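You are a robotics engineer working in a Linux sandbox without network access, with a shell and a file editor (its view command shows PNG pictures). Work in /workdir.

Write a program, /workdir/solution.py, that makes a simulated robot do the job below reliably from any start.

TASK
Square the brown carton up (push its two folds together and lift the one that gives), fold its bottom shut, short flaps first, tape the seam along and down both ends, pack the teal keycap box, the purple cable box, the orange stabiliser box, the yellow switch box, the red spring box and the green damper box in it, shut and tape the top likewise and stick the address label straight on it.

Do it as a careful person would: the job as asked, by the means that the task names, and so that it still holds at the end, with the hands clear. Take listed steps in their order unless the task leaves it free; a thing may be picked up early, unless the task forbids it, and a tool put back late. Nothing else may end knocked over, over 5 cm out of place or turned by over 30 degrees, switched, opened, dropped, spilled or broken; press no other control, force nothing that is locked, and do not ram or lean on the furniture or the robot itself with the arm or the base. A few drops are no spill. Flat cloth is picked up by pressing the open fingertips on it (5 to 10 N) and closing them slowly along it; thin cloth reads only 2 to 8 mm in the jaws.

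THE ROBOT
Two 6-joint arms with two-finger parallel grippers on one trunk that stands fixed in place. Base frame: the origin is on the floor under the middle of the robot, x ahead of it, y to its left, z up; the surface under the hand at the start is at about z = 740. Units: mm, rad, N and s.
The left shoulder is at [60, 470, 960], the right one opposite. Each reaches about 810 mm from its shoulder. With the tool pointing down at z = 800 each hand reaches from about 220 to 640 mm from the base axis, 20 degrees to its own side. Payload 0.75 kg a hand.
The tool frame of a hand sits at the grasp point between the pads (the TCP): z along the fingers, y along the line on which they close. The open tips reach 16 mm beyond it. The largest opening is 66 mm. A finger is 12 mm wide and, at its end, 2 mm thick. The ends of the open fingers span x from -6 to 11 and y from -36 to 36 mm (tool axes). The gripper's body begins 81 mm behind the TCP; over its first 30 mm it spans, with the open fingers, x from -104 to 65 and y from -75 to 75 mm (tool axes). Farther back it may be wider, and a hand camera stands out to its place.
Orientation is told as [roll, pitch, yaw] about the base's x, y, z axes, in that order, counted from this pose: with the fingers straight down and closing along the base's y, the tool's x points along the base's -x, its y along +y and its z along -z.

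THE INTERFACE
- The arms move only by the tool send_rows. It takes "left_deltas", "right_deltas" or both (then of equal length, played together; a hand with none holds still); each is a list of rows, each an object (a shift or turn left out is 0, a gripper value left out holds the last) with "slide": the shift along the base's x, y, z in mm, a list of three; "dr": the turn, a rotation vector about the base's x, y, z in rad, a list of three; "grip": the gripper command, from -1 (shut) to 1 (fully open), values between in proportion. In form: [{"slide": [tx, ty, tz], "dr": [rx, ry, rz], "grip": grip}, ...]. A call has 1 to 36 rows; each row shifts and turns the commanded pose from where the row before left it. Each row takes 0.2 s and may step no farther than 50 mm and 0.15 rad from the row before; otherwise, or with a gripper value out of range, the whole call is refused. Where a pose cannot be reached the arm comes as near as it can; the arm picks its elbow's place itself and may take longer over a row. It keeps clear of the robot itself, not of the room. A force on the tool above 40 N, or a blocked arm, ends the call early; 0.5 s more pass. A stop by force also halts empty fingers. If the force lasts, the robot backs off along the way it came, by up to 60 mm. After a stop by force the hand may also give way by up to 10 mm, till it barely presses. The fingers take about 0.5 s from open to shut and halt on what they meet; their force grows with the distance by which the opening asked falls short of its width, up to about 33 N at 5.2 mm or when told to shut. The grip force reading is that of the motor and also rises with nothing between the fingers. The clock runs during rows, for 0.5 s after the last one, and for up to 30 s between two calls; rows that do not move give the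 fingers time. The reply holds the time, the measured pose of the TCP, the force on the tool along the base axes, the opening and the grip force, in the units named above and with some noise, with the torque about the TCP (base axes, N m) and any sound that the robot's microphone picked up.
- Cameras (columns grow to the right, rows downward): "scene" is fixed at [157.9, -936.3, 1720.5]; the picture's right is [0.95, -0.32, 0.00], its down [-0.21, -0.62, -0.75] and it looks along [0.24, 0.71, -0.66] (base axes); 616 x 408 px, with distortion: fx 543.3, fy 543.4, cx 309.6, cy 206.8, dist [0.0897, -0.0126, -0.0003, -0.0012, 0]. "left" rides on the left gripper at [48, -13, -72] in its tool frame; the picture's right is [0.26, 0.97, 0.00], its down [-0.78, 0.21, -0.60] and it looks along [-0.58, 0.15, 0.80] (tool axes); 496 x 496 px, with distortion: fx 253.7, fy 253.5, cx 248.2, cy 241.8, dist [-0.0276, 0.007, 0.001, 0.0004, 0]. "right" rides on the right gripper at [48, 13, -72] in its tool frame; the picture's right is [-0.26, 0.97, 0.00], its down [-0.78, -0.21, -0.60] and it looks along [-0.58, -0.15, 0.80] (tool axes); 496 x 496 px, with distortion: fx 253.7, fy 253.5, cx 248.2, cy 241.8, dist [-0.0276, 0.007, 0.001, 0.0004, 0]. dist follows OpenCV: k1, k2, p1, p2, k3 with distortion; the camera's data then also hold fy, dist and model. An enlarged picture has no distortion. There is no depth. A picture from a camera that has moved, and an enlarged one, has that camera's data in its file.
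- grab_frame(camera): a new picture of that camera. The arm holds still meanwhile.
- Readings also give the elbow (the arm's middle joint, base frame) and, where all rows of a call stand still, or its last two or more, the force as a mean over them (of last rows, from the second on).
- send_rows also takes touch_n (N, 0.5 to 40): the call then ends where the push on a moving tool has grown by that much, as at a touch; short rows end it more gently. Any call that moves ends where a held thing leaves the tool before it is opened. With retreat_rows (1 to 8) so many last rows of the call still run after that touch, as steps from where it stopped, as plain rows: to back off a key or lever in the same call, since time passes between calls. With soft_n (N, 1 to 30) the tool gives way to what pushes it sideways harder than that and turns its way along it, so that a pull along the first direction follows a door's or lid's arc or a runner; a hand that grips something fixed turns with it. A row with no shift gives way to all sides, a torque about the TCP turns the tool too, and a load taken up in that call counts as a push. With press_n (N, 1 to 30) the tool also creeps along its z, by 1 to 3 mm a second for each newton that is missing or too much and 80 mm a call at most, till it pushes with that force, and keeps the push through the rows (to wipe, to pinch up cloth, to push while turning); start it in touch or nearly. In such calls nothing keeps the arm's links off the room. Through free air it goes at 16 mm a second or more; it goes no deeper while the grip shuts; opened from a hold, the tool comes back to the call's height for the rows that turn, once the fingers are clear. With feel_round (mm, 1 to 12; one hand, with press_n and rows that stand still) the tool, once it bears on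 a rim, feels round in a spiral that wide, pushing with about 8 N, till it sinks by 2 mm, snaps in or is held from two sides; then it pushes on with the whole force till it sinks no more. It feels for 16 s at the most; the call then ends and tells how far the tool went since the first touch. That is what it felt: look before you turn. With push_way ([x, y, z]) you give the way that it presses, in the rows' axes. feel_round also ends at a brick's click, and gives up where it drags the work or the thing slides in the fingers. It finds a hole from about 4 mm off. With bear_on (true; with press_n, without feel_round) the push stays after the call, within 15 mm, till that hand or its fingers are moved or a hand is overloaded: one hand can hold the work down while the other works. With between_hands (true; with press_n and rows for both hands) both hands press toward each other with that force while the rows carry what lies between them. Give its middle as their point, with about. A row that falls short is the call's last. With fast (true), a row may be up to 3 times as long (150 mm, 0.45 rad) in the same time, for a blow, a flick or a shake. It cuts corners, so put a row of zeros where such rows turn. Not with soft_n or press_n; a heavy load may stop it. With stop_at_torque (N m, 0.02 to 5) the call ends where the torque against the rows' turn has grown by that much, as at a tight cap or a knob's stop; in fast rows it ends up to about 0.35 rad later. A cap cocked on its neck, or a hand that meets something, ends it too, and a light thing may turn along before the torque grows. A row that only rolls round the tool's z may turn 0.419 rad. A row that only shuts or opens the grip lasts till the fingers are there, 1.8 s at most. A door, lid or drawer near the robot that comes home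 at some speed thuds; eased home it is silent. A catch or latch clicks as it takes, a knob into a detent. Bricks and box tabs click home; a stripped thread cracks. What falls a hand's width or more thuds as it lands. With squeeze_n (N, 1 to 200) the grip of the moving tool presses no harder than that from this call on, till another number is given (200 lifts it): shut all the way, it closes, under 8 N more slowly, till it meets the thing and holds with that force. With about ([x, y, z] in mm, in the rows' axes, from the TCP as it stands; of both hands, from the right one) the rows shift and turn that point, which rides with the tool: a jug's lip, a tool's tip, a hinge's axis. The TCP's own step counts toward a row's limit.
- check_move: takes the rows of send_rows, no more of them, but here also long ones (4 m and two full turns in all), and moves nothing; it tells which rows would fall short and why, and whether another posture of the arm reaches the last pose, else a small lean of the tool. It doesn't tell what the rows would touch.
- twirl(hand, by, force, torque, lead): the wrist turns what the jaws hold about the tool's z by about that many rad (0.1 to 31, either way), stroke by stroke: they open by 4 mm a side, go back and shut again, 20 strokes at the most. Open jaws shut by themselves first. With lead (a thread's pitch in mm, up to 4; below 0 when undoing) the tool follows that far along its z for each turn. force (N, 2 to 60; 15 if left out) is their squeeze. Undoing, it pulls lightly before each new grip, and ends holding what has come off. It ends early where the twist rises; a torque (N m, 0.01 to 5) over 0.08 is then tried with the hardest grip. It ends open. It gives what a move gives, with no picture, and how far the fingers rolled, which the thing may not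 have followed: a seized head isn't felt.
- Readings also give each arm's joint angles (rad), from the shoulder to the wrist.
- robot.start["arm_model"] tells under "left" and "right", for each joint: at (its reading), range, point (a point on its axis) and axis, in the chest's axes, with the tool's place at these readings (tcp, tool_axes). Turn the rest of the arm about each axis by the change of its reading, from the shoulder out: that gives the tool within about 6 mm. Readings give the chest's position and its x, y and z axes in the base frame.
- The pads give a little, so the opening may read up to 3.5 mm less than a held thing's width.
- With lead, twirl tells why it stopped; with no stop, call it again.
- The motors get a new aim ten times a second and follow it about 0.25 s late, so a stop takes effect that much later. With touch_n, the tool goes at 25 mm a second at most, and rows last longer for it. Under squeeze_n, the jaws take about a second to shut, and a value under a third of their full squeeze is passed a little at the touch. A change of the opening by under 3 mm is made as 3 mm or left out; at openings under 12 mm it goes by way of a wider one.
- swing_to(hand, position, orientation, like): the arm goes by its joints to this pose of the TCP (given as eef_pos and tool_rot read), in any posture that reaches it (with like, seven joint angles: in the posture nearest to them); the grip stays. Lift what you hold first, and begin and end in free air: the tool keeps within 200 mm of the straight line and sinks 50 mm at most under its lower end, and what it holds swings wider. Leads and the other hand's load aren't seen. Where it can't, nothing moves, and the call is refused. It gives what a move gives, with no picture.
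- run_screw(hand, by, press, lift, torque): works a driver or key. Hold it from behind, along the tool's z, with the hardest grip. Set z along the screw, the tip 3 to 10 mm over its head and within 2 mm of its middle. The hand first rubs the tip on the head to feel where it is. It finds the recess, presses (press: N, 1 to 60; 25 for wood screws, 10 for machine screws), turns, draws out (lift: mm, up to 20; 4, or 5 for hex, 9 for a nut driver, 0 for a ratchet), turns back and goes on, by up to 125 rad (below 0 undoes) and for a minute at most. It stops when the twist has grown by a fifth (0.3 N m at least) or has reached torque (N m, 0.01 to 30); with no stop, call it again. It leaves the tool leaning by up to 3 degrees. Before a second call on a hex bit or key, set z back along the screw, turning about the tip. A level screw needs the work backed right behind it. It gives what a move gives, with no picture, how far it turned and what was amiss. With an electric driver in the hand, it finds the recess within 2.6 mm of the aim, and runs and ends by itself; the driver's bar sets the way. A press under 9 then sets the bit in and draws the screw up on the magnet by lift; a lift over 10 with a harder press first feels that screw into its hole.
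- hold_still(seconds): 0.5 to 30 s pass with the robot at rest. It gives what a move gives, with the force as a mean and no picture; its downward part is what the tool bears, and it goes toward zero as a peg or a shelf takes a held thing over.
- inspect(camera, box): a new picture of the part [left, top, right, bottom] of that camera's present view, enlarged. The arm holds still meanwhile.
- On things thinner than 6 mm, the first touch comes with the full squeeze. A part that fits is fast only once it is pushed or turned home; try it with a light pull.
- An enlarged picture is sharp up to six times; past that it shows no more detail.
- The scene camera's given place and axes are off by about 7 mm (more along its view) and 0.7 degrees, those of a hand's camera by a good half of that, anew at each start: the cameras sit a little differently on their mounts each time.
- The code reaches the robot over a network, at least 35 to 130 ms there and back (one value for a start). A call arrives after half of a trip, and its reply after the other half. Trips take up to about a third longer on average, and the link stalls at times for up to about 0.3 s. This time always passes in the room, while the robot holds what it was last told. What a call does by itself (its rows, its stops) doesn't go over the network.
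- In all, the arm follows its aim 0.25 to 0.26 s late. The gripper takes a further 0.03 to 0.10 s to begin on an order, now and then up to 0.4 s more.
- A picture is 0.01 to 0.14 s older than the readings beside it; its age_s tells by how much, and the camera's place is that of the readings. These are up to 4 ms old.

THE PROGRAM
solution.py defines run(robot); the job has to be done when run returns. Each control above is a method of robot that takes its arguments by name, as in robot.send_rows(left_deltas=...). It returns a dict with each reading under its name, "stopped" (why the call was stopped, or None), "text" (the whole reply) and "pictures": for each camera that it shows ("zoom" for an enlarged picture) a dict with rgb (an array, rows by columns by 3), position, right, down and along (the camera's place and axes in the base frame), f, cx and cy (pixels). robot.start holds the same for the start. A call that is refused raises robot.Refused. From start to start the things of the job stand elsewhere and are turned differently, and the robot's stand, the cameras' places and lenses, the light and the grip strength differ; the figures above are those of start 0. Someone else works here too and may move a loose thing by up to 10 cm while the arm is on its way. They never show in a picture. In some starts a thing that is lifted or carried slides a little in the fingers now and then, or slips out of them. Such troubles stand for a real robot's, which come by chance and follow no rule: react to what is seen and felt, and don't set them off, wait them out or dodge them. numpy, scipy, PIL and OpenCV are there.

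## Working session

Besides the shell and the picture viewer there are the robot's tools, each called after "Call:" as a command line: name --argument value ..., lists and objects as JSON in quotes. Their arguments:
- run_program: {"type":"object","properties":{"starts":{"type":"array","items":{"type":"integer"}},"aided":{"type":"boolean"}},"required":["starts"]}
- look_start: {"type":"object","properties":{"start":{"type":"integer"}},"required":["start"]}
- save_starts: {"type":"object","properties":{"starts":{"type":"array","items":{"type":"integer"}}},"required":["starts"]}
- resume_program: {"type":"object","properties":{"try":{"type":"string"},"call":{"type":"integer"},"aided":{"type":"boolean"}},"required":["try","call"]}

Start 0 reads:
time: 0.0
left_eef_pos: [335.6, 346.6, 995.6]
left_tool_rot: [0.003, 0.007, 0.0]
left_contact_force: [0.4, -0.1, 0.2]
left_torque: [-0.03, -0.02, -0.01]
left_finger_gap: 66.0
left_gripper_force: 0.0
left_joint angles: [0.421, -0.157, 0.0, 1.963, 0.0, 1.344, 0.421]
left_elbow: [71.0, 465.0, 1265.9]
right_eef_pos: [289.1, 4.0, 948.7]
right_tool_rot: [-0.012, 0.007, 0.002]
right_contact_force: [-0.9, 0.7, -0.1]
right_torque: [-0.03, -0.03, 0.01]
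right_finger_gap: 66.0
right_gripper_force: 0.1
right_joint angles: [1.121, 0.653, 0.0, 0.963, 0.002, 1.539, 1.117]
right_elbow: [159.9, -263.1, 1162.1]
chest position: [-0.3, 0.0, 959.8]
chest axes: [[1.0, 0.0, 0.0], [0.0, 1.0, 0.0], [0.0, 0.0, 1.0]]
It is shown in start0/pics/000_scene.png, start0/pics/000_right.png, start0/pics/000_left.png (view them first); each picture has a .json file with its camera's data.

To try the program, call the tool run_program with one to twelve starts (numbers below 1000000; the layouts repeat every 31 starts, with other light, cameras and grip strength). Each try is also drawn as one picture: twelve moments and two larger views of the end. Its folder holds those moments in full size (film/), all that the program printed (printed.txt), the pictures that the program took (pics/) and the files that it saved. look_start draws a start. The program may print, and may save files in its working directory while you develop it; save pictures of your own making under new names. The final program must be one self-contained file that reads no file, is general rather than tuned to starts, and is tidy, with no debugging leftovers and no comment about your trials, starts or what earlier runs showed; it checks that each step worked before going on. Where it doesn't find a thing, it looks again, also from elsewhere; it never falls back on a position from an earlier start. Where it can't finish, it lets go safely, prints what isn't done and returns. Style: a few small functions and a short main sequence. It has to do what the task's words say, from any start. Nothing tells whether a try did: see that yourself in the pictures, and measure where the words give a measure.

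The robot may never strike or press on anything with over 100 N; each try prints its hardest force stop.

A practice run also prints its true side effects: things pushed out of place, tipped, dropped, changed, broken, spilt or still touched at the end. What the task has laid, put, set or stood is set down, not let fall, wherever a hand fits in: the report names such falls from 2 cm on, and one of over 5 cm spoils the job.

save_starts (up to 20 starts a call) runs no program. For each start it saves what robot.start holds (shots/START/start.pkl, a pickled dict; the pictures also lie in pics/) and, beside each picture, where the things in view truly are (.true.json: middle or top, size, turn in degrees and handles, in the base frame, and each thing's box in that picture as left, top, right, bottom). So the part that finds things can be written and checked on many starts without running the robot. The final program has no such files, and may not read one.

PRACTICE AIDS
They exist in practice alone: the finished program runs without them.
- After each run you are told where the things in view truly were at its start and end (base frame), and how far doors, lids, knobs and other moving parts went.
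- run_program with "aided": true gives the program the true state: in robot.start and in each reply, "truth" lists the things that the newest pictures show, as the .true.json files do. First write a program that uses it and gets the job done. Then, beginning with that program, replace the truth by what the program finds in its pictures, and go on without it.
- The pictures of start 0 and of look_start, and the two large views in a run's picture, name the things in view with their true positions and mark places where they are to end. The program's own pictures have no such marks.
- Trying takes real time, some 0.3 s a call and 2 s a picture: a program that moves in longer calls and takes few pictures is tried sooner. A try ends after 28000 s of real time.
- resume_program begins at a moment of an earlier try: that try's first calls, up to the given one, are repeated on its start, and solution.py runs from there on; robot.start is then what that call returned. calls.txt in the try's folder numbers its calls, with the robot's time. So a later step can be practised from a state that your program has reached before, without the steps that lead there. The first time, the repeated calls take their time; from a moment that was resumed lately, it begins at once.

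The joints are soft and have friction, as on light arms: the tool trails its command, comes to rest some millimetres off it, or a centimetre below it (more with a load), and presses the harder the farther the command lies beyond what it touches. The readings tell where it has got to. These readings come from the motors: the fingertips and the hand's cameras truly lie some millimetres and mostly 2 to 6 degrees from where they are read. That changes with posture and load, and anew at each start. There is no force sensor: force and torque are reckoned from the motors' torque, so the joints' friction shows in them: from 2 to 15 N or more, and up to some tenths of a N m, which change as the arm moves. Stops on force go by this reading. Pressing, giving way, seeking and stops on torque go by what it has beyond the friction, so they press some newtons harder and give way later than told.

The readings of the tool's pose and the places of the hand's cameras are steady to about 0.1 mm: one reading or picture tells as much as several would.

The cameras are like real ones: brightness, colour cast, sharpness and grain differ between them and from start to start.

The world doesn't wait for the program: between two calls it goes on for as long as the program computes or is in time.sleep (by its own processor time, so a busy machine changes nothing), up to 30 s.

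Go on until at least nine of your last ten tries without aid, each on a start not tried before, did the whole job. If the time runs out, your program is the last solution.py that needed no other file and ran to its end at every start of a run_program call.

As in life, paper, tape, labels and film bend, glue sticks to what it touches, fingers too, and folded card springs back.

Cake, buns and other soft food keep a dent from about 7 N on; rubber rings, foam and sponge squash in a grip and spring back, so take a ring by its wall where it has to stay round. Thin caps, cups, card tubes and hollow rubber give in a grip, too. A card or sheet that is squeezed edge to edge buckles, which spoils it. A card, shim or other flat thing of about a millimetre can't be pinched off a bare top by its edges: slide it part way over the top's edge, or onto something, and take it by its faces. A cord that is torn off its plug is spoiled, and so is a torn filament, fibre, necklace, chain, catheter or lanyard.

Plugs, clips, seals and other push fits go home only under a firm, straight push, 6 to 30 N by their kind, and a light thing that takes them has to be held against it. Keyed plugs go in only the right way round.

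```bash
cd /workdir; ls -laR . | head -60; nproc; free -g; python3 -V; pip list 2>/dev/null
```

```text
.:
total 16
drwxr-xr-x  4 agent agent 4096 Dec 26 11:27 .
drwxr-xr-x 22 root  root  4096 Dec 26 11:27 ..
drwxr-xr-x  2 agent agent 4096 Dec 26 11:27 pics
drwxr-xr-x  3 agent agent 4096 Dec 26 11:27 start0

./pics:
total 8
drwxr-xr-x 2 agent agent 4096 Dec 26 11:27 .
drwxr-xr-x 4 agent agent 4096 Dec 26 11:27 ..

./start0:
total 12
drwxr-xr-x 3 agent agent 4096 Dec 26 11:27 .
drwxr-xr-x 4 agent agent 4096 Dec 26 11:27 ..
drwxr-xr-x 2 agent agent 4096 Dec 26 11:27 pics

./start0/pics:
total 1048
drwxr-xr-x 2 agent agent   4096 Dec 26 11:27 .
drwxr-xr-x 3 agent agent   4096 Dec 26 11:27 ..
-rw-r--r-- 1 agent agent    268 Jan  1  1970 000_left.json
-rw-r--r-- 1 agent agent 337966 Jan  1  1970 000_left.png
-rw-r--r-- 1 agent agent    272 Jan  1  1970 000_right.json
-rw-r--r-- 1 agent agent 314516 Jan  1  1970 000_right.png
-rw-r--r-- 1 agent agent    277 Jan  1  1970 000_scene.json
-rw-r--r-- 1 agent agent 396576 Jan  1  1970 000_scene.png
2
               total        used        free      shared  buff/cache   available
Mem:               3           0           3           0           0           3
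Swap:              0           0           0
Python 3.13.15
```

View /workdir/start0/pics/000_scene.png

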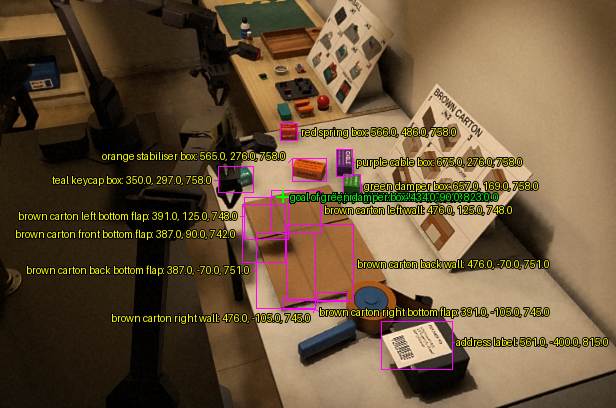

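View /workdir/start0/pics/000_right.png

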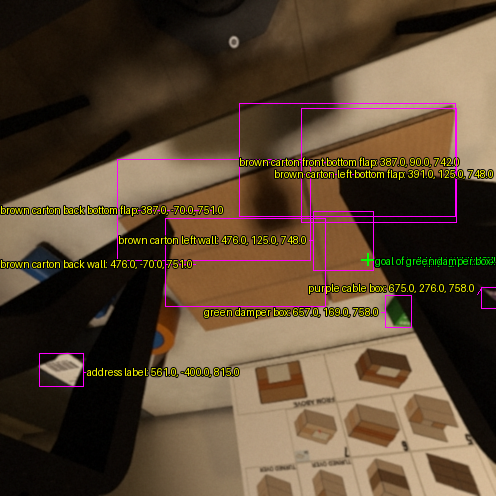

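View /workdir/start0/pics/000_left.png

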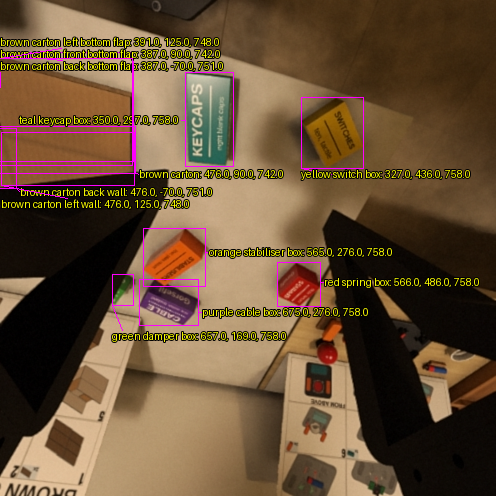

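Call:
save_starts --starts '[0,1,2,3,4,5,6,7,8,9,10,11,12,13,14,15,16,17,18,19]'

```text
shots/0: start.pkl, pics/000_scene.true.json, pics/000_right.true.json, pics/000_left.true.json
shots/1: start.pkl, pics/000_scene.true.json, pics/000_right.true.json, pics/000_left.true.json
shots/2: start.pkl, pics/000_scene.true.json, pics/000_right.true.json, pics/000_left.true.json
shots/3: start.pkl, pics/000_scene.true.json, pics/000_right.true.json, pics/000_left.true.json
shots/4: start.pkl, pics/000_scene.true.json, pics/000_right.true.json, pics/000_left.true.json
shots/5: start.pkl, pics/000_scene.true.json, pics/000_right.true.json, pics/000_left.true.json
shots/6: start.pkl, pics/000_scene.true.json, pics/000_right.true.json, pics/000_left.true.json
shots/7: start.pkl, pics/000_scene.true.json, pics/000_right.true.json, pics/000_left.true.json
shots/8: start.pkl, pics/000_scene.true.json, pics/000_right.true.json, pics/000_left.true.json
shots/9: start.pkl, pics/000_scene.true.json, pics/000_right.true.json, pics/000_left.true.json
shots/10: start.pkl, pics/000_scene.true.json, pics/000_right.true.json, pics/000_left.true.json
shots/11: start.pkl, pics/000_scene.true.json, pics/000_right.true.json, pics/000_left.true.json
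shots/12: start.pkl, pics/000_scene.true.json, pics/000_right.true.json, pics/000_left.true.json
shots/13: start.pkl, pics/000_scene.true.json, pics/000_right.true.json, pics/000_left.true.json
shots/14: start.pkl, pics/000_scene.true.json, pics/000_right.true.json, pics/000_left.true.json
shots/15: start.pkl, pics/000_scene.true.json, pics/000_right.true.json, pics/000_left.true.json
shots/16: start.pkl, pics/000_scene.true.json, pics/000_right.true.json, pics/000_left.true.json
shots/17: start.pkl, pics/000_scene.true.json, pics/000_right.true.json, pics/000_left.true.json
shots/18: start.pkl, pics/000_scene.true.json, pics/000_right.true.json, pics/000_left.true.json
shots/19: start.pkl, pics/000_scene.true.json, pics/000_right.true.json, pics/000_left.true.json
```

```bash
cd /workdir; cat start0/pics/*.json; python3 -c "
import numpy, scipy, cv2, PIL; print(numpy.__version__, scipy.__version__, cv2.__version__, PIL.__version__)"; python3 -c "import matplotlib" ; python3 -c "import mujoco"; python3 -c "import numba"; python3 -c "import sklearn"; which gcc g++
```

```text
{"position": [288.3, 333.4, 1068.0], "right": [-0.2555, 0.9668, 0.004], "down": [0.7808, 0.204, 0.5906], "along": [0.5701, 0.154, -0.807], "f": 253.7, "cx": 248.2, "cy": 241.8, "fy": 253.5, "dist": [-0.0276, 0.007, 0.001, 0.0004, 0], "model": "radial", "age_s": 0.048}{"position": [242.3, 16.9, 1021.6], "right": [0.2551, 0.9668, -0.0145], "down": [0.7802, -0.197, 0.5937], "along": [0.5711, -0.1627, -0.8046], "f": 253.7, "cx": 248.2, "cy": 241.8, "fy": 253.5, "dist": [-0.0276, 0.007, 0.001, 0.0004, 0], "model": "radial", "age_s": 0.042}{"position": [157.9, -936.3, 1720.5], "right": [0.9466, -0.3223, 0.0], "down": [-0.2127, -0.6246, -0.7514], "along": [0.2422, 0.7113, -0.6598], "f": 543.3, "cx": 309.6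, "cy": 206.8, "fy": 543.4, "dist": [0.0897, -0.0126, -0.0003, -0.0012, 0], "model": "radial", "age_s": 0.097}2.3.5 1.16.1 4.12.0 12.3.0Traceback (most recent call last):
  File "<string>", line 1, in <module>
    import matplotlib
ModuleNotFoundError: No module named 'matplotlib'
Traceback (most recent call last):
  File "<string>", line 1, in <module>
    import numba
ModuleNotFoundError: No module named 'numba'
Traceback (most recent call last):
  File "<string>", line 1, in <module>
    import sklearn
ModuleNotFoundError: No module named 'sklearn'
which: no gcc in (/usr/local/sbin:/usr/local/bin:/usr/sbin:/usr/bin:/sbin:/bin)
which: no g++ in (/usr/local/sbin:/usr/local/bin:/usr/sbin:/usr/bin:/sbin:/bin)
```

```bash
cd /workdir; ls shots/0 shots/0/pics; cat shots/0/pics/000_scene.true.json; python3 -c "
import pickle
s=pickle.load(open('shots/0/start.pkl','rb'))
for k,v in s.items():
    if k=='pictures':
        for c,p in v.items(): print(c,{a:(b if a!='rgb' else b.shape) for a,b in p.items()})
    else: print(k,repr(v))
"
```

```text
shots/0:
pics
start.pkl

shots/0/pics:
000_left.json
000_left.png
000_left.true.json
000_right.json
000_right.png
000_right.true.json
000_scene.json
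000_scene.png
000_scene.true.json
{"time_s": 0.0, "things": [{"name": "brown carton", "centre": [476.0, 90.0, 742.0], "size": [230.0, 96.0, 4.0], "yaw": -90.0, "tilt": 0, "foot_top_z": [740.0, 743.0]}, {"name": "teal keycap box", "centre": [350.0, 297.0, 758.0], "size": [90.0, 45.0, 36.0], "yaw": -171.0, "tilt": 0, "foot_top_z": [740.0, 776.0], "box": [218, 166, 253, 192]}, {"name": "brown carton inside", "top": [434.0, 90.0, 823.0], "size": [218.0, 148.0], "yaw": -90.0}, {"name": "purple cable box", "centre": [675.0, 276.0, 758.0], "size": [90.0, 45.0, 36.0], "yaw": -111.0, "tilt": 0, "foot_top_z": [740.0, 776.0], "box": [336, 149, 352, 176]}, {"name": "orange stabiliser box", "centre": [565.0, 276.0, 758.0], "size": [90.0, 45.0, 36.0], "yaw": -35.0, "tilt": 0, "foot_top_z": [740.0, 776.0], "box": [292, 158, 326, 181]}, {"name": "yellow switch box", "centre": [327.0, 436.0, 758.0], "size": [55.0, 45.0, 36.0], "yaw": 48.0, "tilt": 0, "foot_top_z": [740.0, 776.0]}, {"name": "red spring box", "centre": [566.0, 486.0, 758.0], "size": [55.0, 45.0, 36.0], "yaw": 163.0, "tilt": 0, "foot_top_z": [740.0, 776.0], "box": [280, 123, 297, 140]}, {"name": "green damper box", "centre": [657.0, 169.0, 758.0], "size": [55.0, 45.0, 36.0], "yaw": -115.0, "tilt": 0, "foot_top_z": [740.0, 776.0], "box": [343, 174, 360, 196]}, {"name": "address label", "centre": [561.0, -400.0, 815.0], "size": [76.0, 114.0, 0.0], "yaw": -90.0, "tilt": 0, "foot_top_z": [814.0, 816.0], "box": [381, 321, 452, 369]}, {"name": "brown carton back bottom flap", "centre": [387.0, -70.0, 751.0], "handles": [[355.0, -107.0, 751.0]], "moves": "turns", "axis": [0.0, -1.0, 0.0], "pivot": [428.0, -70.0, 751.0], "now": 0.0, "shut_open": [90.0, 0.0], "box": [256, 233, 315, 308]}, {"name": "brown carton front bottom flap", "centre":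 [387.0, 90.0, 742.0], "handles": [[355.0, 127.0, 742.0]], "moves": "turns", "axis": [0.0, 1.0, 0.0], "pivot": [428.0, 90.0, 742.0], "now": 0.0, "shut_open": [90.0, 0.0], "box": [242, 204, 285, 262]}, {"name": "brown carton left bottom flap", "centre": [391.0, 125.0, 748.0], "handles": [[359.0, 99.0, 749.0]], "moves": "turns", "axis": [0.0, -1.0, 0.03], "pivot": [432.0, 125.0, 748.0], "now": 0.0, "shut_open": [90.0, 0.0], "box": [244, 197, 288, 239]}, {"name": "brown carton right bottom flap", "centre": [391.0, -105.0, 745.0], "handles": [[359.0, -79.0, 744.0]], "moves": "turns", "axis": [0.0, 1.0, -0.03], "pivot": [432.0, -105.0, 745.0], "now": -0.0, "shut_open": [90.0, 0.0], "box": [283, 299, 315, 309]}, {"name": "brown carton back wall", "centre": [476.0, -70.0, 751.0], "moves": "turns", "axis": [-1.0, 0.0, 0.0], "pivot": [476.0, -185.0, 749.0], "now": 178.0, "shut_open": [90.0, 0.0], "box": [286, 224, 353, 300]}, {"name": "brown carton left wall", "centre": [476.0, 125.0, 748.0], "moves": "turns", "axis": [-1.0, 0.0, 0.0], "pivot": [476.0, 45.0, 749.0], "now": 2.0, "shut_open": [90.0, 0.0], "box": [271, 190, 320, 233]}, {"name": "brown carton right wall", "centre": [476.0, -105.0, 745.0], "moves": "turns", "axis": [-1.0, 0.0, 0.0], "pivot": [476.0, -25.0, 743.0], "now": 2.0, "shut_open": [90.0, 0.0], "box": [317, 292, 347, 301]}]}stopped None
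text 'time: 0.0\nleft_eef_pos: [335.6, 346.6, 995.6]\nleft_tool_rot: [0.003, 0.007, 0.0]\nleft_contact_force: [0.4, -0.1, 0.2]\nleft_torque: [-0.03, -0.02, -0.01]\nleft_finger_gap: 66.0\nleft_gripper_force: 0.0\nleft_joint angles: [0.421, -0.157, 0.0, 1.963, 0.0, 1.344, 0.421]\nleft_elbow: [71.0, 465.0, 1265.9]\nright_eef_pos: [289.1, 4.0, 948.7]\nright_tool_rot: [-0.012, 0.007, 0.002]\nright_contact_force: [-0.9, 0.7, -0.1]\nright_torque: [-0.03, -0.03, 0.01]\nright_finger_gap: 66.0\nright_gripper_force: 0.1\nright_joint angles: [1.121, 0.653, 0.0, 0.963, 0.002, 1.539, 1.117]\nright_elbow: [159.9, -263.1, 1162.1]\nchest position: [-0.3, 0.0, 959.8]\nchest axes: [[1.0, 0.0, 0.0], [0.0, 1.0, 0.0], [0.0, 0.0, 1.0]]'
time 0.0
left_eef_pos [335.6, 346.6, 995.6]
left_tool_rot [0.003, 0.007, 0.0]
left_contact_force [0.4, -0.1, 0.2]
left_torque [-0.03, -0.02, -0.01]
left_finger_gap 66.0
left_gripper_force 0.0
left_joint angles [0.421, -0.157, 0.0, 1.963, 0.0, 1.344, 0.421]
left_elbow [71.0, 465.0, 1265.9]
right_eef_pos [289.1, 4.0, 948.7]
right_tool_rot [-0.012, 0.007, 0.002]
right_contact_force [-0.9, 0.7, -0.1]
right_torque [-0.03, -0.03, 0.01]
right_finger_gap 66.0
right_gripper_force 0.1
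right_joint angles [1.121, 0.653, 0.0, 0.963, 0.002, 1.539, 1.117]
right_elbow [159.9, -263.1, 1162.1]
chest position [-0.3, 0.0, 959.8]
chest axes [[1.0, 0.0, 0.0], [0.0, 1.0, 0.0], [0.0, 0.0, 1.0]]
scene {'position': array([ 157.9, -936.3, 1720.5]), 'right': array([ 0.9466, -0.3223,  0.    ]), 'down': array([-0.2127, -0.6246, -0.7514]), 'along': array([ 0.2422,  0.7113, -0.6598]), 'f': 543.3, 'cx': 309.6, 'cy': 206.8, 'fy': 543.4, 'dist': array([ 0.0897, -0.0126, -0.0003, -0.0012,  0.    ]), 'model': 'radial', 'age_s': 0.097, 'rgb': (408, 616, 3)}
right {'position': array([ 242.3,   16.9, 1021.6]), 'right': array([ 0.2551,  0.9668, -0.0145]), 'down': array([ 0.7802, -0.197 ,  0.5937]), 'along': array([ 0.5711, -0.1627, -0.8046]), 'f': 253.7, 'cx': 248.2, 'cy': 241.8, 'fy': 253.5, 'dist': array([-0.0276,  0.007 ,  0.001 ,  0.0004,  0.    ]), 'model': 'radial', 'age_s': 0.042, 'rgb': (496, 496, 3)}
left {'position': array([ 288.3,  333.4, 1068. ]), 'right': array([-0.2555,  0.9668,  0.004 ]), 'down': array([0.7808, 0.204 , 0.5906]), 'along': array([ 0.5701,  0.154 , -0.807 ]), 'f': 253.7, 'cx': 248.2, 'cy': 241.8, 'fy': 253.5, 'dist': array([-0.0276,  0.007 ,  0.001 ,  0.0004,  0.    ]), 'model': 'radial', 'age_s': 0.048, 'rgb': (496, 496, 3)}
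arm_model {'left': {'at': [0.42062, -0.15691, 0.0, 1.96384, 0.00052, 1.34338, 0.4201], 'range': [[-3.05433, 3.05433], [-1.81514, 1.22173], [0.0, 0.0], [0.03491, 3.10669], [-3.05433, 3.05433], [-1.8326, 2.19911], [-3.05433, 3.05433]], 'point': [[60.0, 470.0, -48.0], [60.0, 470.0, 0.0], [60.0, 470.0, 0.0], [70.9, 465.1, 305.6], [248.4, 385.7, 258.8], [337.1, 346.0, 235.4], [336.3, 346.3, 130.7]], 'axis': [[0.0, 0.0, -1.0], [0.4084, 0.9128, 0.0], [0.0, 0.0, 0.0], [0.4084, 0.9128, 0.0], [-0.8875, 0.3971, 0.234], [0.4083, 0.9129, -0.0006], [0.0082, -0.003, 1.0]], 'slides': [False, False, False, False, False, False, False], 'tcp': [335.6, 346.6, 35.7], 'tool_axes': [[-1.0, -0.0004, 0.0074], [-0.0004, 1.0, 0.003], [-0.0074, 0.003, -1.0]]}, 'right': {'at': [1.12033, 0.65275, 0.0, 0.96395, 0.00122, 1.53868, 1.11771], 'range': [[-3.05433, 3.05433], [-1.81514, 1.22173], [0.0, 0.0], [0.03491, 3.10669], [-3.05433, 3.05433], [-1.8326, 2.19911], [-3.05433, 3.05433]], 'point': [[60.0, -470.0, -48.1], [60.0, -470.0, 0.0], [60.0, -470.0, 0.0], [159.9, -263.4, 202.1], [246.9, -83.5, 193.0], [290.4, 6.4, 188.4], [289.7, 5.1, 83.6]], 'axis': [[0.0, 0.0, 1.0], [-0.9002, 0.4355, 0.0], [0.0, 0.0, 0.0], [-0.9002, 0.4355, 0.0], [0.435, 0.8993, -0.046], [-0.9002, 0.4355, 0.0011], [-0.0071, -0.012, -0.9999]], 'slides': [False, False, False, False, False, False, False], 'tcp': [289.1, 4.0, -11.4], 'tool_axes': [[-1.0, -0.0016, 0.0063], [-0.0017, 0.9999, -0.0119], [-0.0063, -0.012, -0.9999]]}}
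```

Call:
save_starts --starts '[20,21,22,23,24,25,26,27,28,29,30]'

```text
shots/20: start.pkl, pics/000_scene.true.json, pics/000_right.true.json, pics/000_left.true.json
shots/21: start.pkl, pics/000_scene.true.json, pics/000_right.true.json, pics/000_left.true.json
shots/22: start.pkl, pics/000_scene.true.json, pics/000_right.true.json, pics/000_left.true.json
shots/23: start.pkl, pics/000_scene.true.json, pics/000_right.true.json, pics/000_left.true.json
shots/24: start.pkl, pics/000_scene.true.json, pics/000_right.true.json, pics/000_left.true.json
shots/25: start.pkl, pics/000_scene.true.json, pics/000_right.true.json, pics/000_left.true.json
shots/26: start.pkl, pics/000_scene.true.json, pics/000_right.true.json, pics/000_left.true.json
shots/27: start.pkl, pics/000_scene.true.json, pics/000_right.true.json, pics/000_left.true.json
shots/28: start.pkl, pics/000_scene.true.json, pics/000_right.true.json, pics/000_left.true.json
shots/29: start.pkl, pics/000_scene.true.json, pics/000_right.true.json, pics/000_left.true.json
shots/30: start.pkl, pics/000_scene.true.json, pics/000_right.true.json, pics/000_left.true.json
```

```bash
cd /workdir; mkdir -p tmp; cat > tools.py <<'E'
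import pickle, json, numpy as np, cv2
from PIL import Image
def load(n): return pickle.load(open(f'/workdir/shots/{n}/start.pkl','rb'))
def truth(n):
    d={}
    for c in ('scene','left','right'):
        for t in json.load(open(f'/workdir/shots/{n}/pics/000_{c}.true.json'))['things']:
            d.setdefault(t['name'],t)
    return d
def montage(ims,cols,path,scale=1.0):
    ims=[np.asarray(Image.open(i).convert('RGB')) if isinstance(i,str) else i for i in ims]
    h=max(i.shape[0] for i in ims); w=max(i.shape[1] for i in ims)
    rows=(len(ims)+cols-1)//cols
    M=np.zeros((rows*h,cols*w,3),np.uint8)
    for k,i in enumerate(ims): M[k//cols*h:k//cols*h+i.shape[0],k%cols*w:k%cols*w+i.shape[1]]=i
    if scale!=1: M=cv2.resize(M,None,fx=scale,fy=scale,interpolation=cv2.INTER_AREA if scale<1 else cv2.INTER_CUBIC)
    Image.fromarray(M).save(path)
E
python3 -c "
from tools import *
montage([load(n)['pictures']['scene']['rgb'] for n in range(9)],3,'tmp/m.png')
montage([load(0)['pictures']['scene']['rgb']],1,'tmp/m0.png',2.5)
for n in range(31):
    t=truth(n); s=load(n)
    print(n, [ (k[:8],[int(x) for x in t[k]['centre']],t[k]['yaw']) for k in t if 'yaw' in t[k] and 'centre' in t[k]], t['brown carton']['size'], s['pictures']['scene']['position'])
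print(set(k for n in range(31) for k in truth(n)))
"
```

```text
0 [('brown ca', [476, 90, 742], -90.0), ('teal key', [350, 297, 758], -171.0), ('purple c', [675, 276, 758], -111.0), ('orange s', [565, 276, 758], -35.0), ('yellow s', [327, 436, 758], 48.0), ('red spri', [566, 486, 758], 163.0), ('green da', [657, 169, 758], -115.0), ('address ', [561, -400, 815], -90.0)] [230.0, 96.0, 4.0] [ 157.9 -936.3 1720.5]
1 [('brown ca', [421, 91, 742], -88.0), ('teal key', [371, 348, 758], 3.0), ('purple c', [623, 325, 758], 100.0), ('orange s', [435, 434, 758], 8.0), ('yellow s', [473, 296, 758], 80.0), ('red spri', [538, 451, 758], -35.0), ('green da', [685, 430, 758], 128.0), ('address ', [460, -418, 815], -95.0)] [230.0, 96.0, 4.0] [ -12.   977.3 1695.9]
2 [('brown ca', [376, 165, 742], -85.0), ('teal key', [328, 344, 758], 179.0), ('purple c', [608, 115, 758], -82.0), ('orange s', [638, 228, 758], 23.0), ('yellow s', [320, 410, 758], 163.0), ('red spri', [523, 438, 758], -42.0), ('green da', [616, 514, 758], 168.0), ('address ', [511, -350, 815], -90.0), ('blue tap', [445, -221, 769], 10.0)] [230.0, 96.0, 4.0] [ 195.9  692.1 1632. ]
3 [('brown ca', [316, 54, 742], -65.0), ('teal key', [408, 425, 758], -162.0), ('purple c', [499, 286, 758], -112.0), ('orange s', [507, 156, 758], -99.0), ('yellow s', [325, 333, 758], 9.0), ('red spri', [408, 296, 758], 49.0), ('green da', [526, 429, 758], 120.0), ('address ', [477, -401, 815], -92.0)] [230.0, 96.0, 4.0] [ 214.7 -726.5 1498.2]
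4 [('brown ca', [319, 117, 742], -81.0), ('teal key', [323, 316, 758], 137.0), ('purple c', [444, 320, 758], -85.0), ('orange s', [585, 220, 758], -176.0), ('yellow s', [511, 508, 758], 147.0), ('red spri', [429, 425, 758], 167.0), ('green da', [524, 395, 758], -41.0), ('address ', [482, -417, 815], -90.0)] [230.0, 96.0, 4.0] [-225.3  577.1 2006.6]
5 [('brown ca', [351, 134, 742], -90.0), ('teal key', [361, 358, 758], 1.0), ('purple c', [460, 324, 758], -112.0), ('orange s', [566, 410, 758], 97.0), ('yellow s', [692, 445, 758], 4.0), ('red spri', [462, 434, 758], 151.0), ('green da', [331, 439, 758], 68.0), ('address ', [524, -386, 815], -90.0)] [230.0, 96.0, 4.0] [ 218.2 -729.4 1523.3]
6 [('brown ca', [337, 52, 742], -87.0), ('teal key', [314, 396, 758], 144.0), ('purple c', [383, 276, 758], -16.0), ('orange s', [531, 407, 758], 33.0), ('yellow s', [425, 363, 758], 40.0), ('red spri', [499, 273, 758], 85.0), ('green da', [516, 75, 758], -108.0), ('address ', [472, -472, 815], -86.0)] [230.0, 96.0, 4.0] [ 118.7 -750.5 1491. ]
7 [('brown ca', [461, 85, 742], -93.0), ('teal key', [363, 301, 758], 54.0), ('purple c', [485, 293, 758], 18.0), ('orange s', [662, 217, 758], 53.0), ('yellow s', [503, 447, 758], -92.0), ('red spri', [359, 441, 758], -173.0), ('green da', [619, 433, 758], 0.0), ('address ', [453, -418, 815], -86.0)] [230.0, 96.0, 4.0] [ 322.5 -723.1 1492.1]
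8 [('brown ca', [426, 190, 742], -90.0), ('teal key', [313, 396, 758], -30.0), ('purple c', [451, 360, 758], -8.0), ('orange s', [613, 308, 758], 139.0), ('yellow s', [372, 592, 758], -4.0), ('red spri', [633, 441, 758], 116.0), ('green da', [489, 517, 758], -58.0), ('address ', [511, -300, 815], -90.0), ('blue tap', [445, -171, 769], 10.0)] [230.0, 96.0, 4.0] [ -96.1  967.3 1779.1]
9 [('brown ca', [491, 56, 742], -91.0), ('teal key', [439, 377, 758], 175.0), ('purple c', [605, 246, 758], -55.0), ('orange s', [719, 221, 758], 3.0), ('yellow s', [461, 303, 758], 75.0), ('red spri', [691, 366, 758], -70.0), ('green da', [568, 365, 758], -76.0), ('address ', [607, -487, 815], -82.0)] [230.0, 96.0, 4.0] [ 156.3 -690.3 1547.1]
10 [('brown ca', [391, 120, 742], -80.0), ('teal key', [426, 497, 758], 143.0), ('purple c', [454, 362, 758], 29.0), ('orange s', [613, 200, 758], -87.0), ('yellow s', [637, 325, 758], 108.0), ('red spri', [322, 490, 758], -46.0), ('green da', [348, 299, 758], 107.0), ('address ', [623, -355, 815], -95.0)] [230.0, 96.0, 4.0] [  78.9 1086.3 1713.4]
11 [('brown ca', [440, 119, 742], -67.0), ('teal key', [396, 337, 758], -174.0), ('purple c', [319, 488, 758], -114.0), ('orange s', [622, 346, 758], -147.0), ('yellow s', [623, 446, 758], 172.0), ('red spri', [601, 231, 758], -76.0), ('green da', [513, 426, 758], -63.0), ('address ', [373, -375, 815], -81.0)] [230.0, 96.0, 4.0] [-185.3 1329.3 1888.7]
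12 [('brown ca', [524, 73, 742], -163.0), ('teal key', [346, 283, 758], -144.0), ('purple c', [615, 509, 758], -100.0), ('orange s', [439, 274, 758], -85.0), ('yellow s', [345, 422, 758], -5.0), ('red spri', [653, 287, 758], 126.0), ('green da', [501, 375, 758], -115.0), ('address ', [633, -396, 815], -82.0)] [230.0, 96.0, 4.0] [  66.2 -673.3 1465.9]
13 [('brown ca', [401, 7, 742], -79.0), ('teal key', [380, 252, 758], -84.0), ('purple c', [369, 403, 758], 115.0), ('orange s', [607, 263, 758], -126.0), ('yellow s', [511, 309, 758], 151.0), ('red spri', [533, 415, 758], -70.0), ('green da', [618, 371, 758], -49.0), ('address ', [568, -482, 815], -76.0)] [230.0, 96.0, 4.0] [ -12.9  659.9 1973.5]
14 [('brown ca', [374, 60, 742], -65.0), ('teal key', [383, 344, 758], -88.0), ('purple c', [320, 235, 758], -17.0), ('orange s', [576, 87, 758], 33.0), ('yellow s', [627, 394, 758], 146.0), ('red spri', [517, 306, 758], -78.0), ('green da', [537, 218, 758], 156.0), ('address ', [487, -463, 815], -100.0)] [230.0, 96.0, 4.0] [ 220.4 -853.5 1410. ]
15 [('brown ca', [337, 50, 742], -80.0), ('teal key', [364, 450, 758], -78.0), ('purple c', [413, 316, 758], 62.0), ('orange s', [583, -22, 758], -175.0), ('yellow s', [597, 218, 758], -54.0), ('red spri', [317, 301, 758], 35.0), ('green da', [476, 453, 758], 51.0), ('address ', [395, -432, 815], -69.0)] [230.0, 96.0, 4.0] [  66.2 1030.3 1674.8]
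16 [('brown ca', [476, 90, 742], -90.0), ('teal key', [443, 306, 758], 32.0), ('purple c', [676, 466, 758], -111.0), ('orange s', [613, 286, 758], -70.0), ('yellow s', [385, 484, 758], 132.0), ('red spri', [323, 397, 758], -177.0), ('green da', [573, 428, 758], -62.0), ('address ', [561, -400, 815], -90.0)] [230.0, 96.0, 4.0] [ 174.1 -908.  1779.5]
17 [('brown ca', [440, 145, 742], -80.0), ('teal key', [403, 468, 758], -179.0), ('purple c', [441, 329, 758], 160.0), ('orange s', [610, 407, 758], -40.0), ('yellow s', [296, 466, 758], 13.0), ('red spri', [318, 358, 758], 123.0), ('green da', [511, 514, 758], -71.0), ('address ', [579, -374, 815], -88.0), ('blue tap', [455, -211, 769], 12.0)] [230.0, 96.0, 4.0] [-408.8  894.3 2180.5]
18 [('brown ca', [426, -24, 742], -101.0), ('teal key', [305, 229, 758], -162.0), ('purple c', [423, 200, 758], -156.0), ('orange s', [627, -110, 758], -27.0), ('yellow s', [634, 213, 758], 19.0), ('red spri', [604, 334, 758], 84.0), ('green da', [538, 241, 758], 18.0), ('address ', [486, -563, 815], -89.0)] [230.0, 96.0, 4.0] [ 180.7 -941.4 1380. ]
19 [('brown ca', [476, 140, 742], -90.0), ('teal key', [685, 372, 758], 161.0), ('purple c', [504, 538, 758], -171.0), ('orange s', [663, 212, 758], -41.0), ('yellow s', [631, 512, 758], 10.0), ('red spri', [358, 497, 758], -41.0), ('green da', [360, 353, 758], -13.0), ('address ', [561, -350, 815], -90.0)] [230.0, 96.0, 4.0] [ 311.8  894.8 1433.6]
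20 [('brown ca', [449, 211, 742], -97.0), ('teal key', [322, 424, 758], 151.0), ('purple c', [452, 508, 758], 168.0), ('orange s', [681, 502, 758], -174.0), ('yellow s', [452, 590, 758], -33.0), ('red spri', [658, 410, 758], -45.0), ('green da', [441, 397, 758], 152.0), ('address ', [607, -336, 815], -73.0), ('blue tap', [469, -170, 769], 9.0)] [230.0, 96.0, 4.0] [-161.8  736.1 1961.5]
21 [('brown ca', [431, 34, 742], -114.0), ('teal key', [334, 281, 758], -134.0), ('purple c', [583, 243, 758], 82.0), ('orange s', [474, 230, 758], -111.0), ('yellow s', [364, 417, 758], -176.0), ('red spri', [509, 340, 758], -77.0), ('green da', [444, 418, 758], -8.0), ('address ', [602, -470, 815], -95.0)] [230.0, 96.0, 4.0] [ 236.2 -664.  1648.5]
22 [('brown ca', [476, 90, 742], -90.0), ('teal key', [396, 305, 758], -86.0), ('purple c', [683, 295, 758], 152.0), ('orange s', [554, 335, 758], -169.0), ('yellow s', [450, 494, 758], -175.0), ('red spri', [579, 240, 758], 17.0), ('green da', [632, 474, 758], -75.0), ('address ', [561, -400, 815], -90.0)] [230.0, 96.0, 4.0] [ 185.8 -741.2 1919.9]
23 [('brown ca', [426, -10, 742], -90.0), ('teal key', [313, 174, 758], -122.0), ('purple c', [418, 181, 758], -74.0), ('orange s', [619, 166, 758], -114.0), ('yellow s', [301, 293, 758], -151.0), ('red spri', [616, 268, 758], 78.0), ('green da', [442, 358, 758], -78.0), ('address ', [511, -500, 815], -90.0)] [230.0, 96.0, 4.0] [ -249.  -1142.   2045.2]
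24 [('brown ca', [476, -10, 742], -90.0), ('teal key', [359, 170, 758], 171.0), ('purple c', [666, 184, 758], 100.0), ('orange s', [342, 285, 758], 148.0), ('yellow s', [416, 385, 758], -56.0), ('red spri', [486, 227, 758], 163.0), ('green da', [574, 388, 758], -40.0), ('address ', [561, -500, 815], -90.0)] [230.0, 96.0, 4.0] [ -60.2  563.7 1976.6]
25 [('brown ca', [387, -7, 742], -68.0), ('teal key', [454, 225, 758], 108.0), ('purple c', [575, 9, 758], -68.0), ('orange s', [311, 263, 758], -106.0), ('yellow s', [614, 154, 758], 4.0), ('red spri', [399, 331, 758], -6.0), ('green da', [610, 247, 758], -53.0), ('address ', [584, -523, 815], -77.0), ('palm cov', [541, 515, 752], -95.0), ('click bu', [611, 493, 758], -90.0)] [230.0, 96.0, 4.0] [  -2.4  763.2 1859.9]
26 [('brown ca', [394, 87, 742], -78.0), ('teal key', [316, 281, 758], -75.0), ('purple c', [439, 335, 758], -88.0), ('orange s', [558, 277, 758], 45.0), ('yellow s', [316, 409, 758], 178.0), ('red spri', [456, 442, 758], -121.0), ('green da', [587, 424, 758], 1.0), ('address ', [448, -440, 815], -87.0)] [230.0, 96.0, 4.0] [-129.3  383.2 1590.1]
27 [('brown ca', [467, 133, 742], -82.0), ('teal key', [456, 323, 758], -104.0), ('purple c', [501, 482, 758], -109.0), ('orange s', [617, 473, 758], 70.0), ('yellow s', [407, 524, 758], 102.0), ('red spri', [666, 342, 758], 72.0), ('green da', [576, 333, 758], -73.0), ('address ', [672, -391, 815], -74.0)] [230.0, 96.0, 4.0] [  91.4 -811.  1912.2]
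28 [('brown ca', [422, 147, 742], -102.0), ('teal key', [319, 394, 758], -175.0), ('purple c', [436, 352, 758], -91.0), ('orange s', [649, 189, 758], 138.0), ('yellow s', [561, 507, 758], -149.0), ('red spri', [418, 459, 758], -48.0), ('green da', [596, 412, 758], -159.0), ('address ', [450, -389, 815], -72.0)] [230.0, 96.0, 4.0] [  31.6 -414.4 1663.2]
29 [('brown ca', [417, 164, 742], -88.0), ('teal key', [453, 374, 758], -58.0), ('purple c', [614, 188, 758], 121.0), ('orange s', [614, 335, 758], 142.0), ('yellow s', [364, 509, 758], -84.0), ('red spri', [484, 520, 758], -13.0), ('green da', [619, 456, 758], 47.0), ('address ', [449, -389, 815], -89.0)] [230.0, 96.0, 4.0] [ -76.2 1002.1 1662.6]
30 [('brown ca', [456, 85, 742], -86.0), ('teal key', [375, 269, 758], -9.0), ('purple c', [651, 231, 758], 115.0), ('orange s', [547, 261, 758], -1.0), ('yellow s', [697, 404, 758], -2.0), ('red spri', [541, 370, 758], -39.0), ('green da', [444, 361, 758], 109.0), ('address ', [622, -411, 815], -101.0)] [230.0, 96.0, 4.0] [ 205.8 -536.4 1666.9]
{'address label', 'green damper box', 'brown carton right top flap', 'teal keycap box', 'yellow switch box', 'orange stabiliser box', 'brown carton left wall', 'brown carton inside', 'brown carton back bottom flap', 'brown carton back wall', 'click button', 'brown carton left top flap', 'brown carton back top flap', 'palm cover', 'purple cable box', 'brown carton right bottom flap', 'brown carton right wall', 'red spring box', 'brown carton front bottom flap', 'brown carton front top flap', 'blue tape gun', 'brown carton', 'brown carton left bottom flap'}
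```

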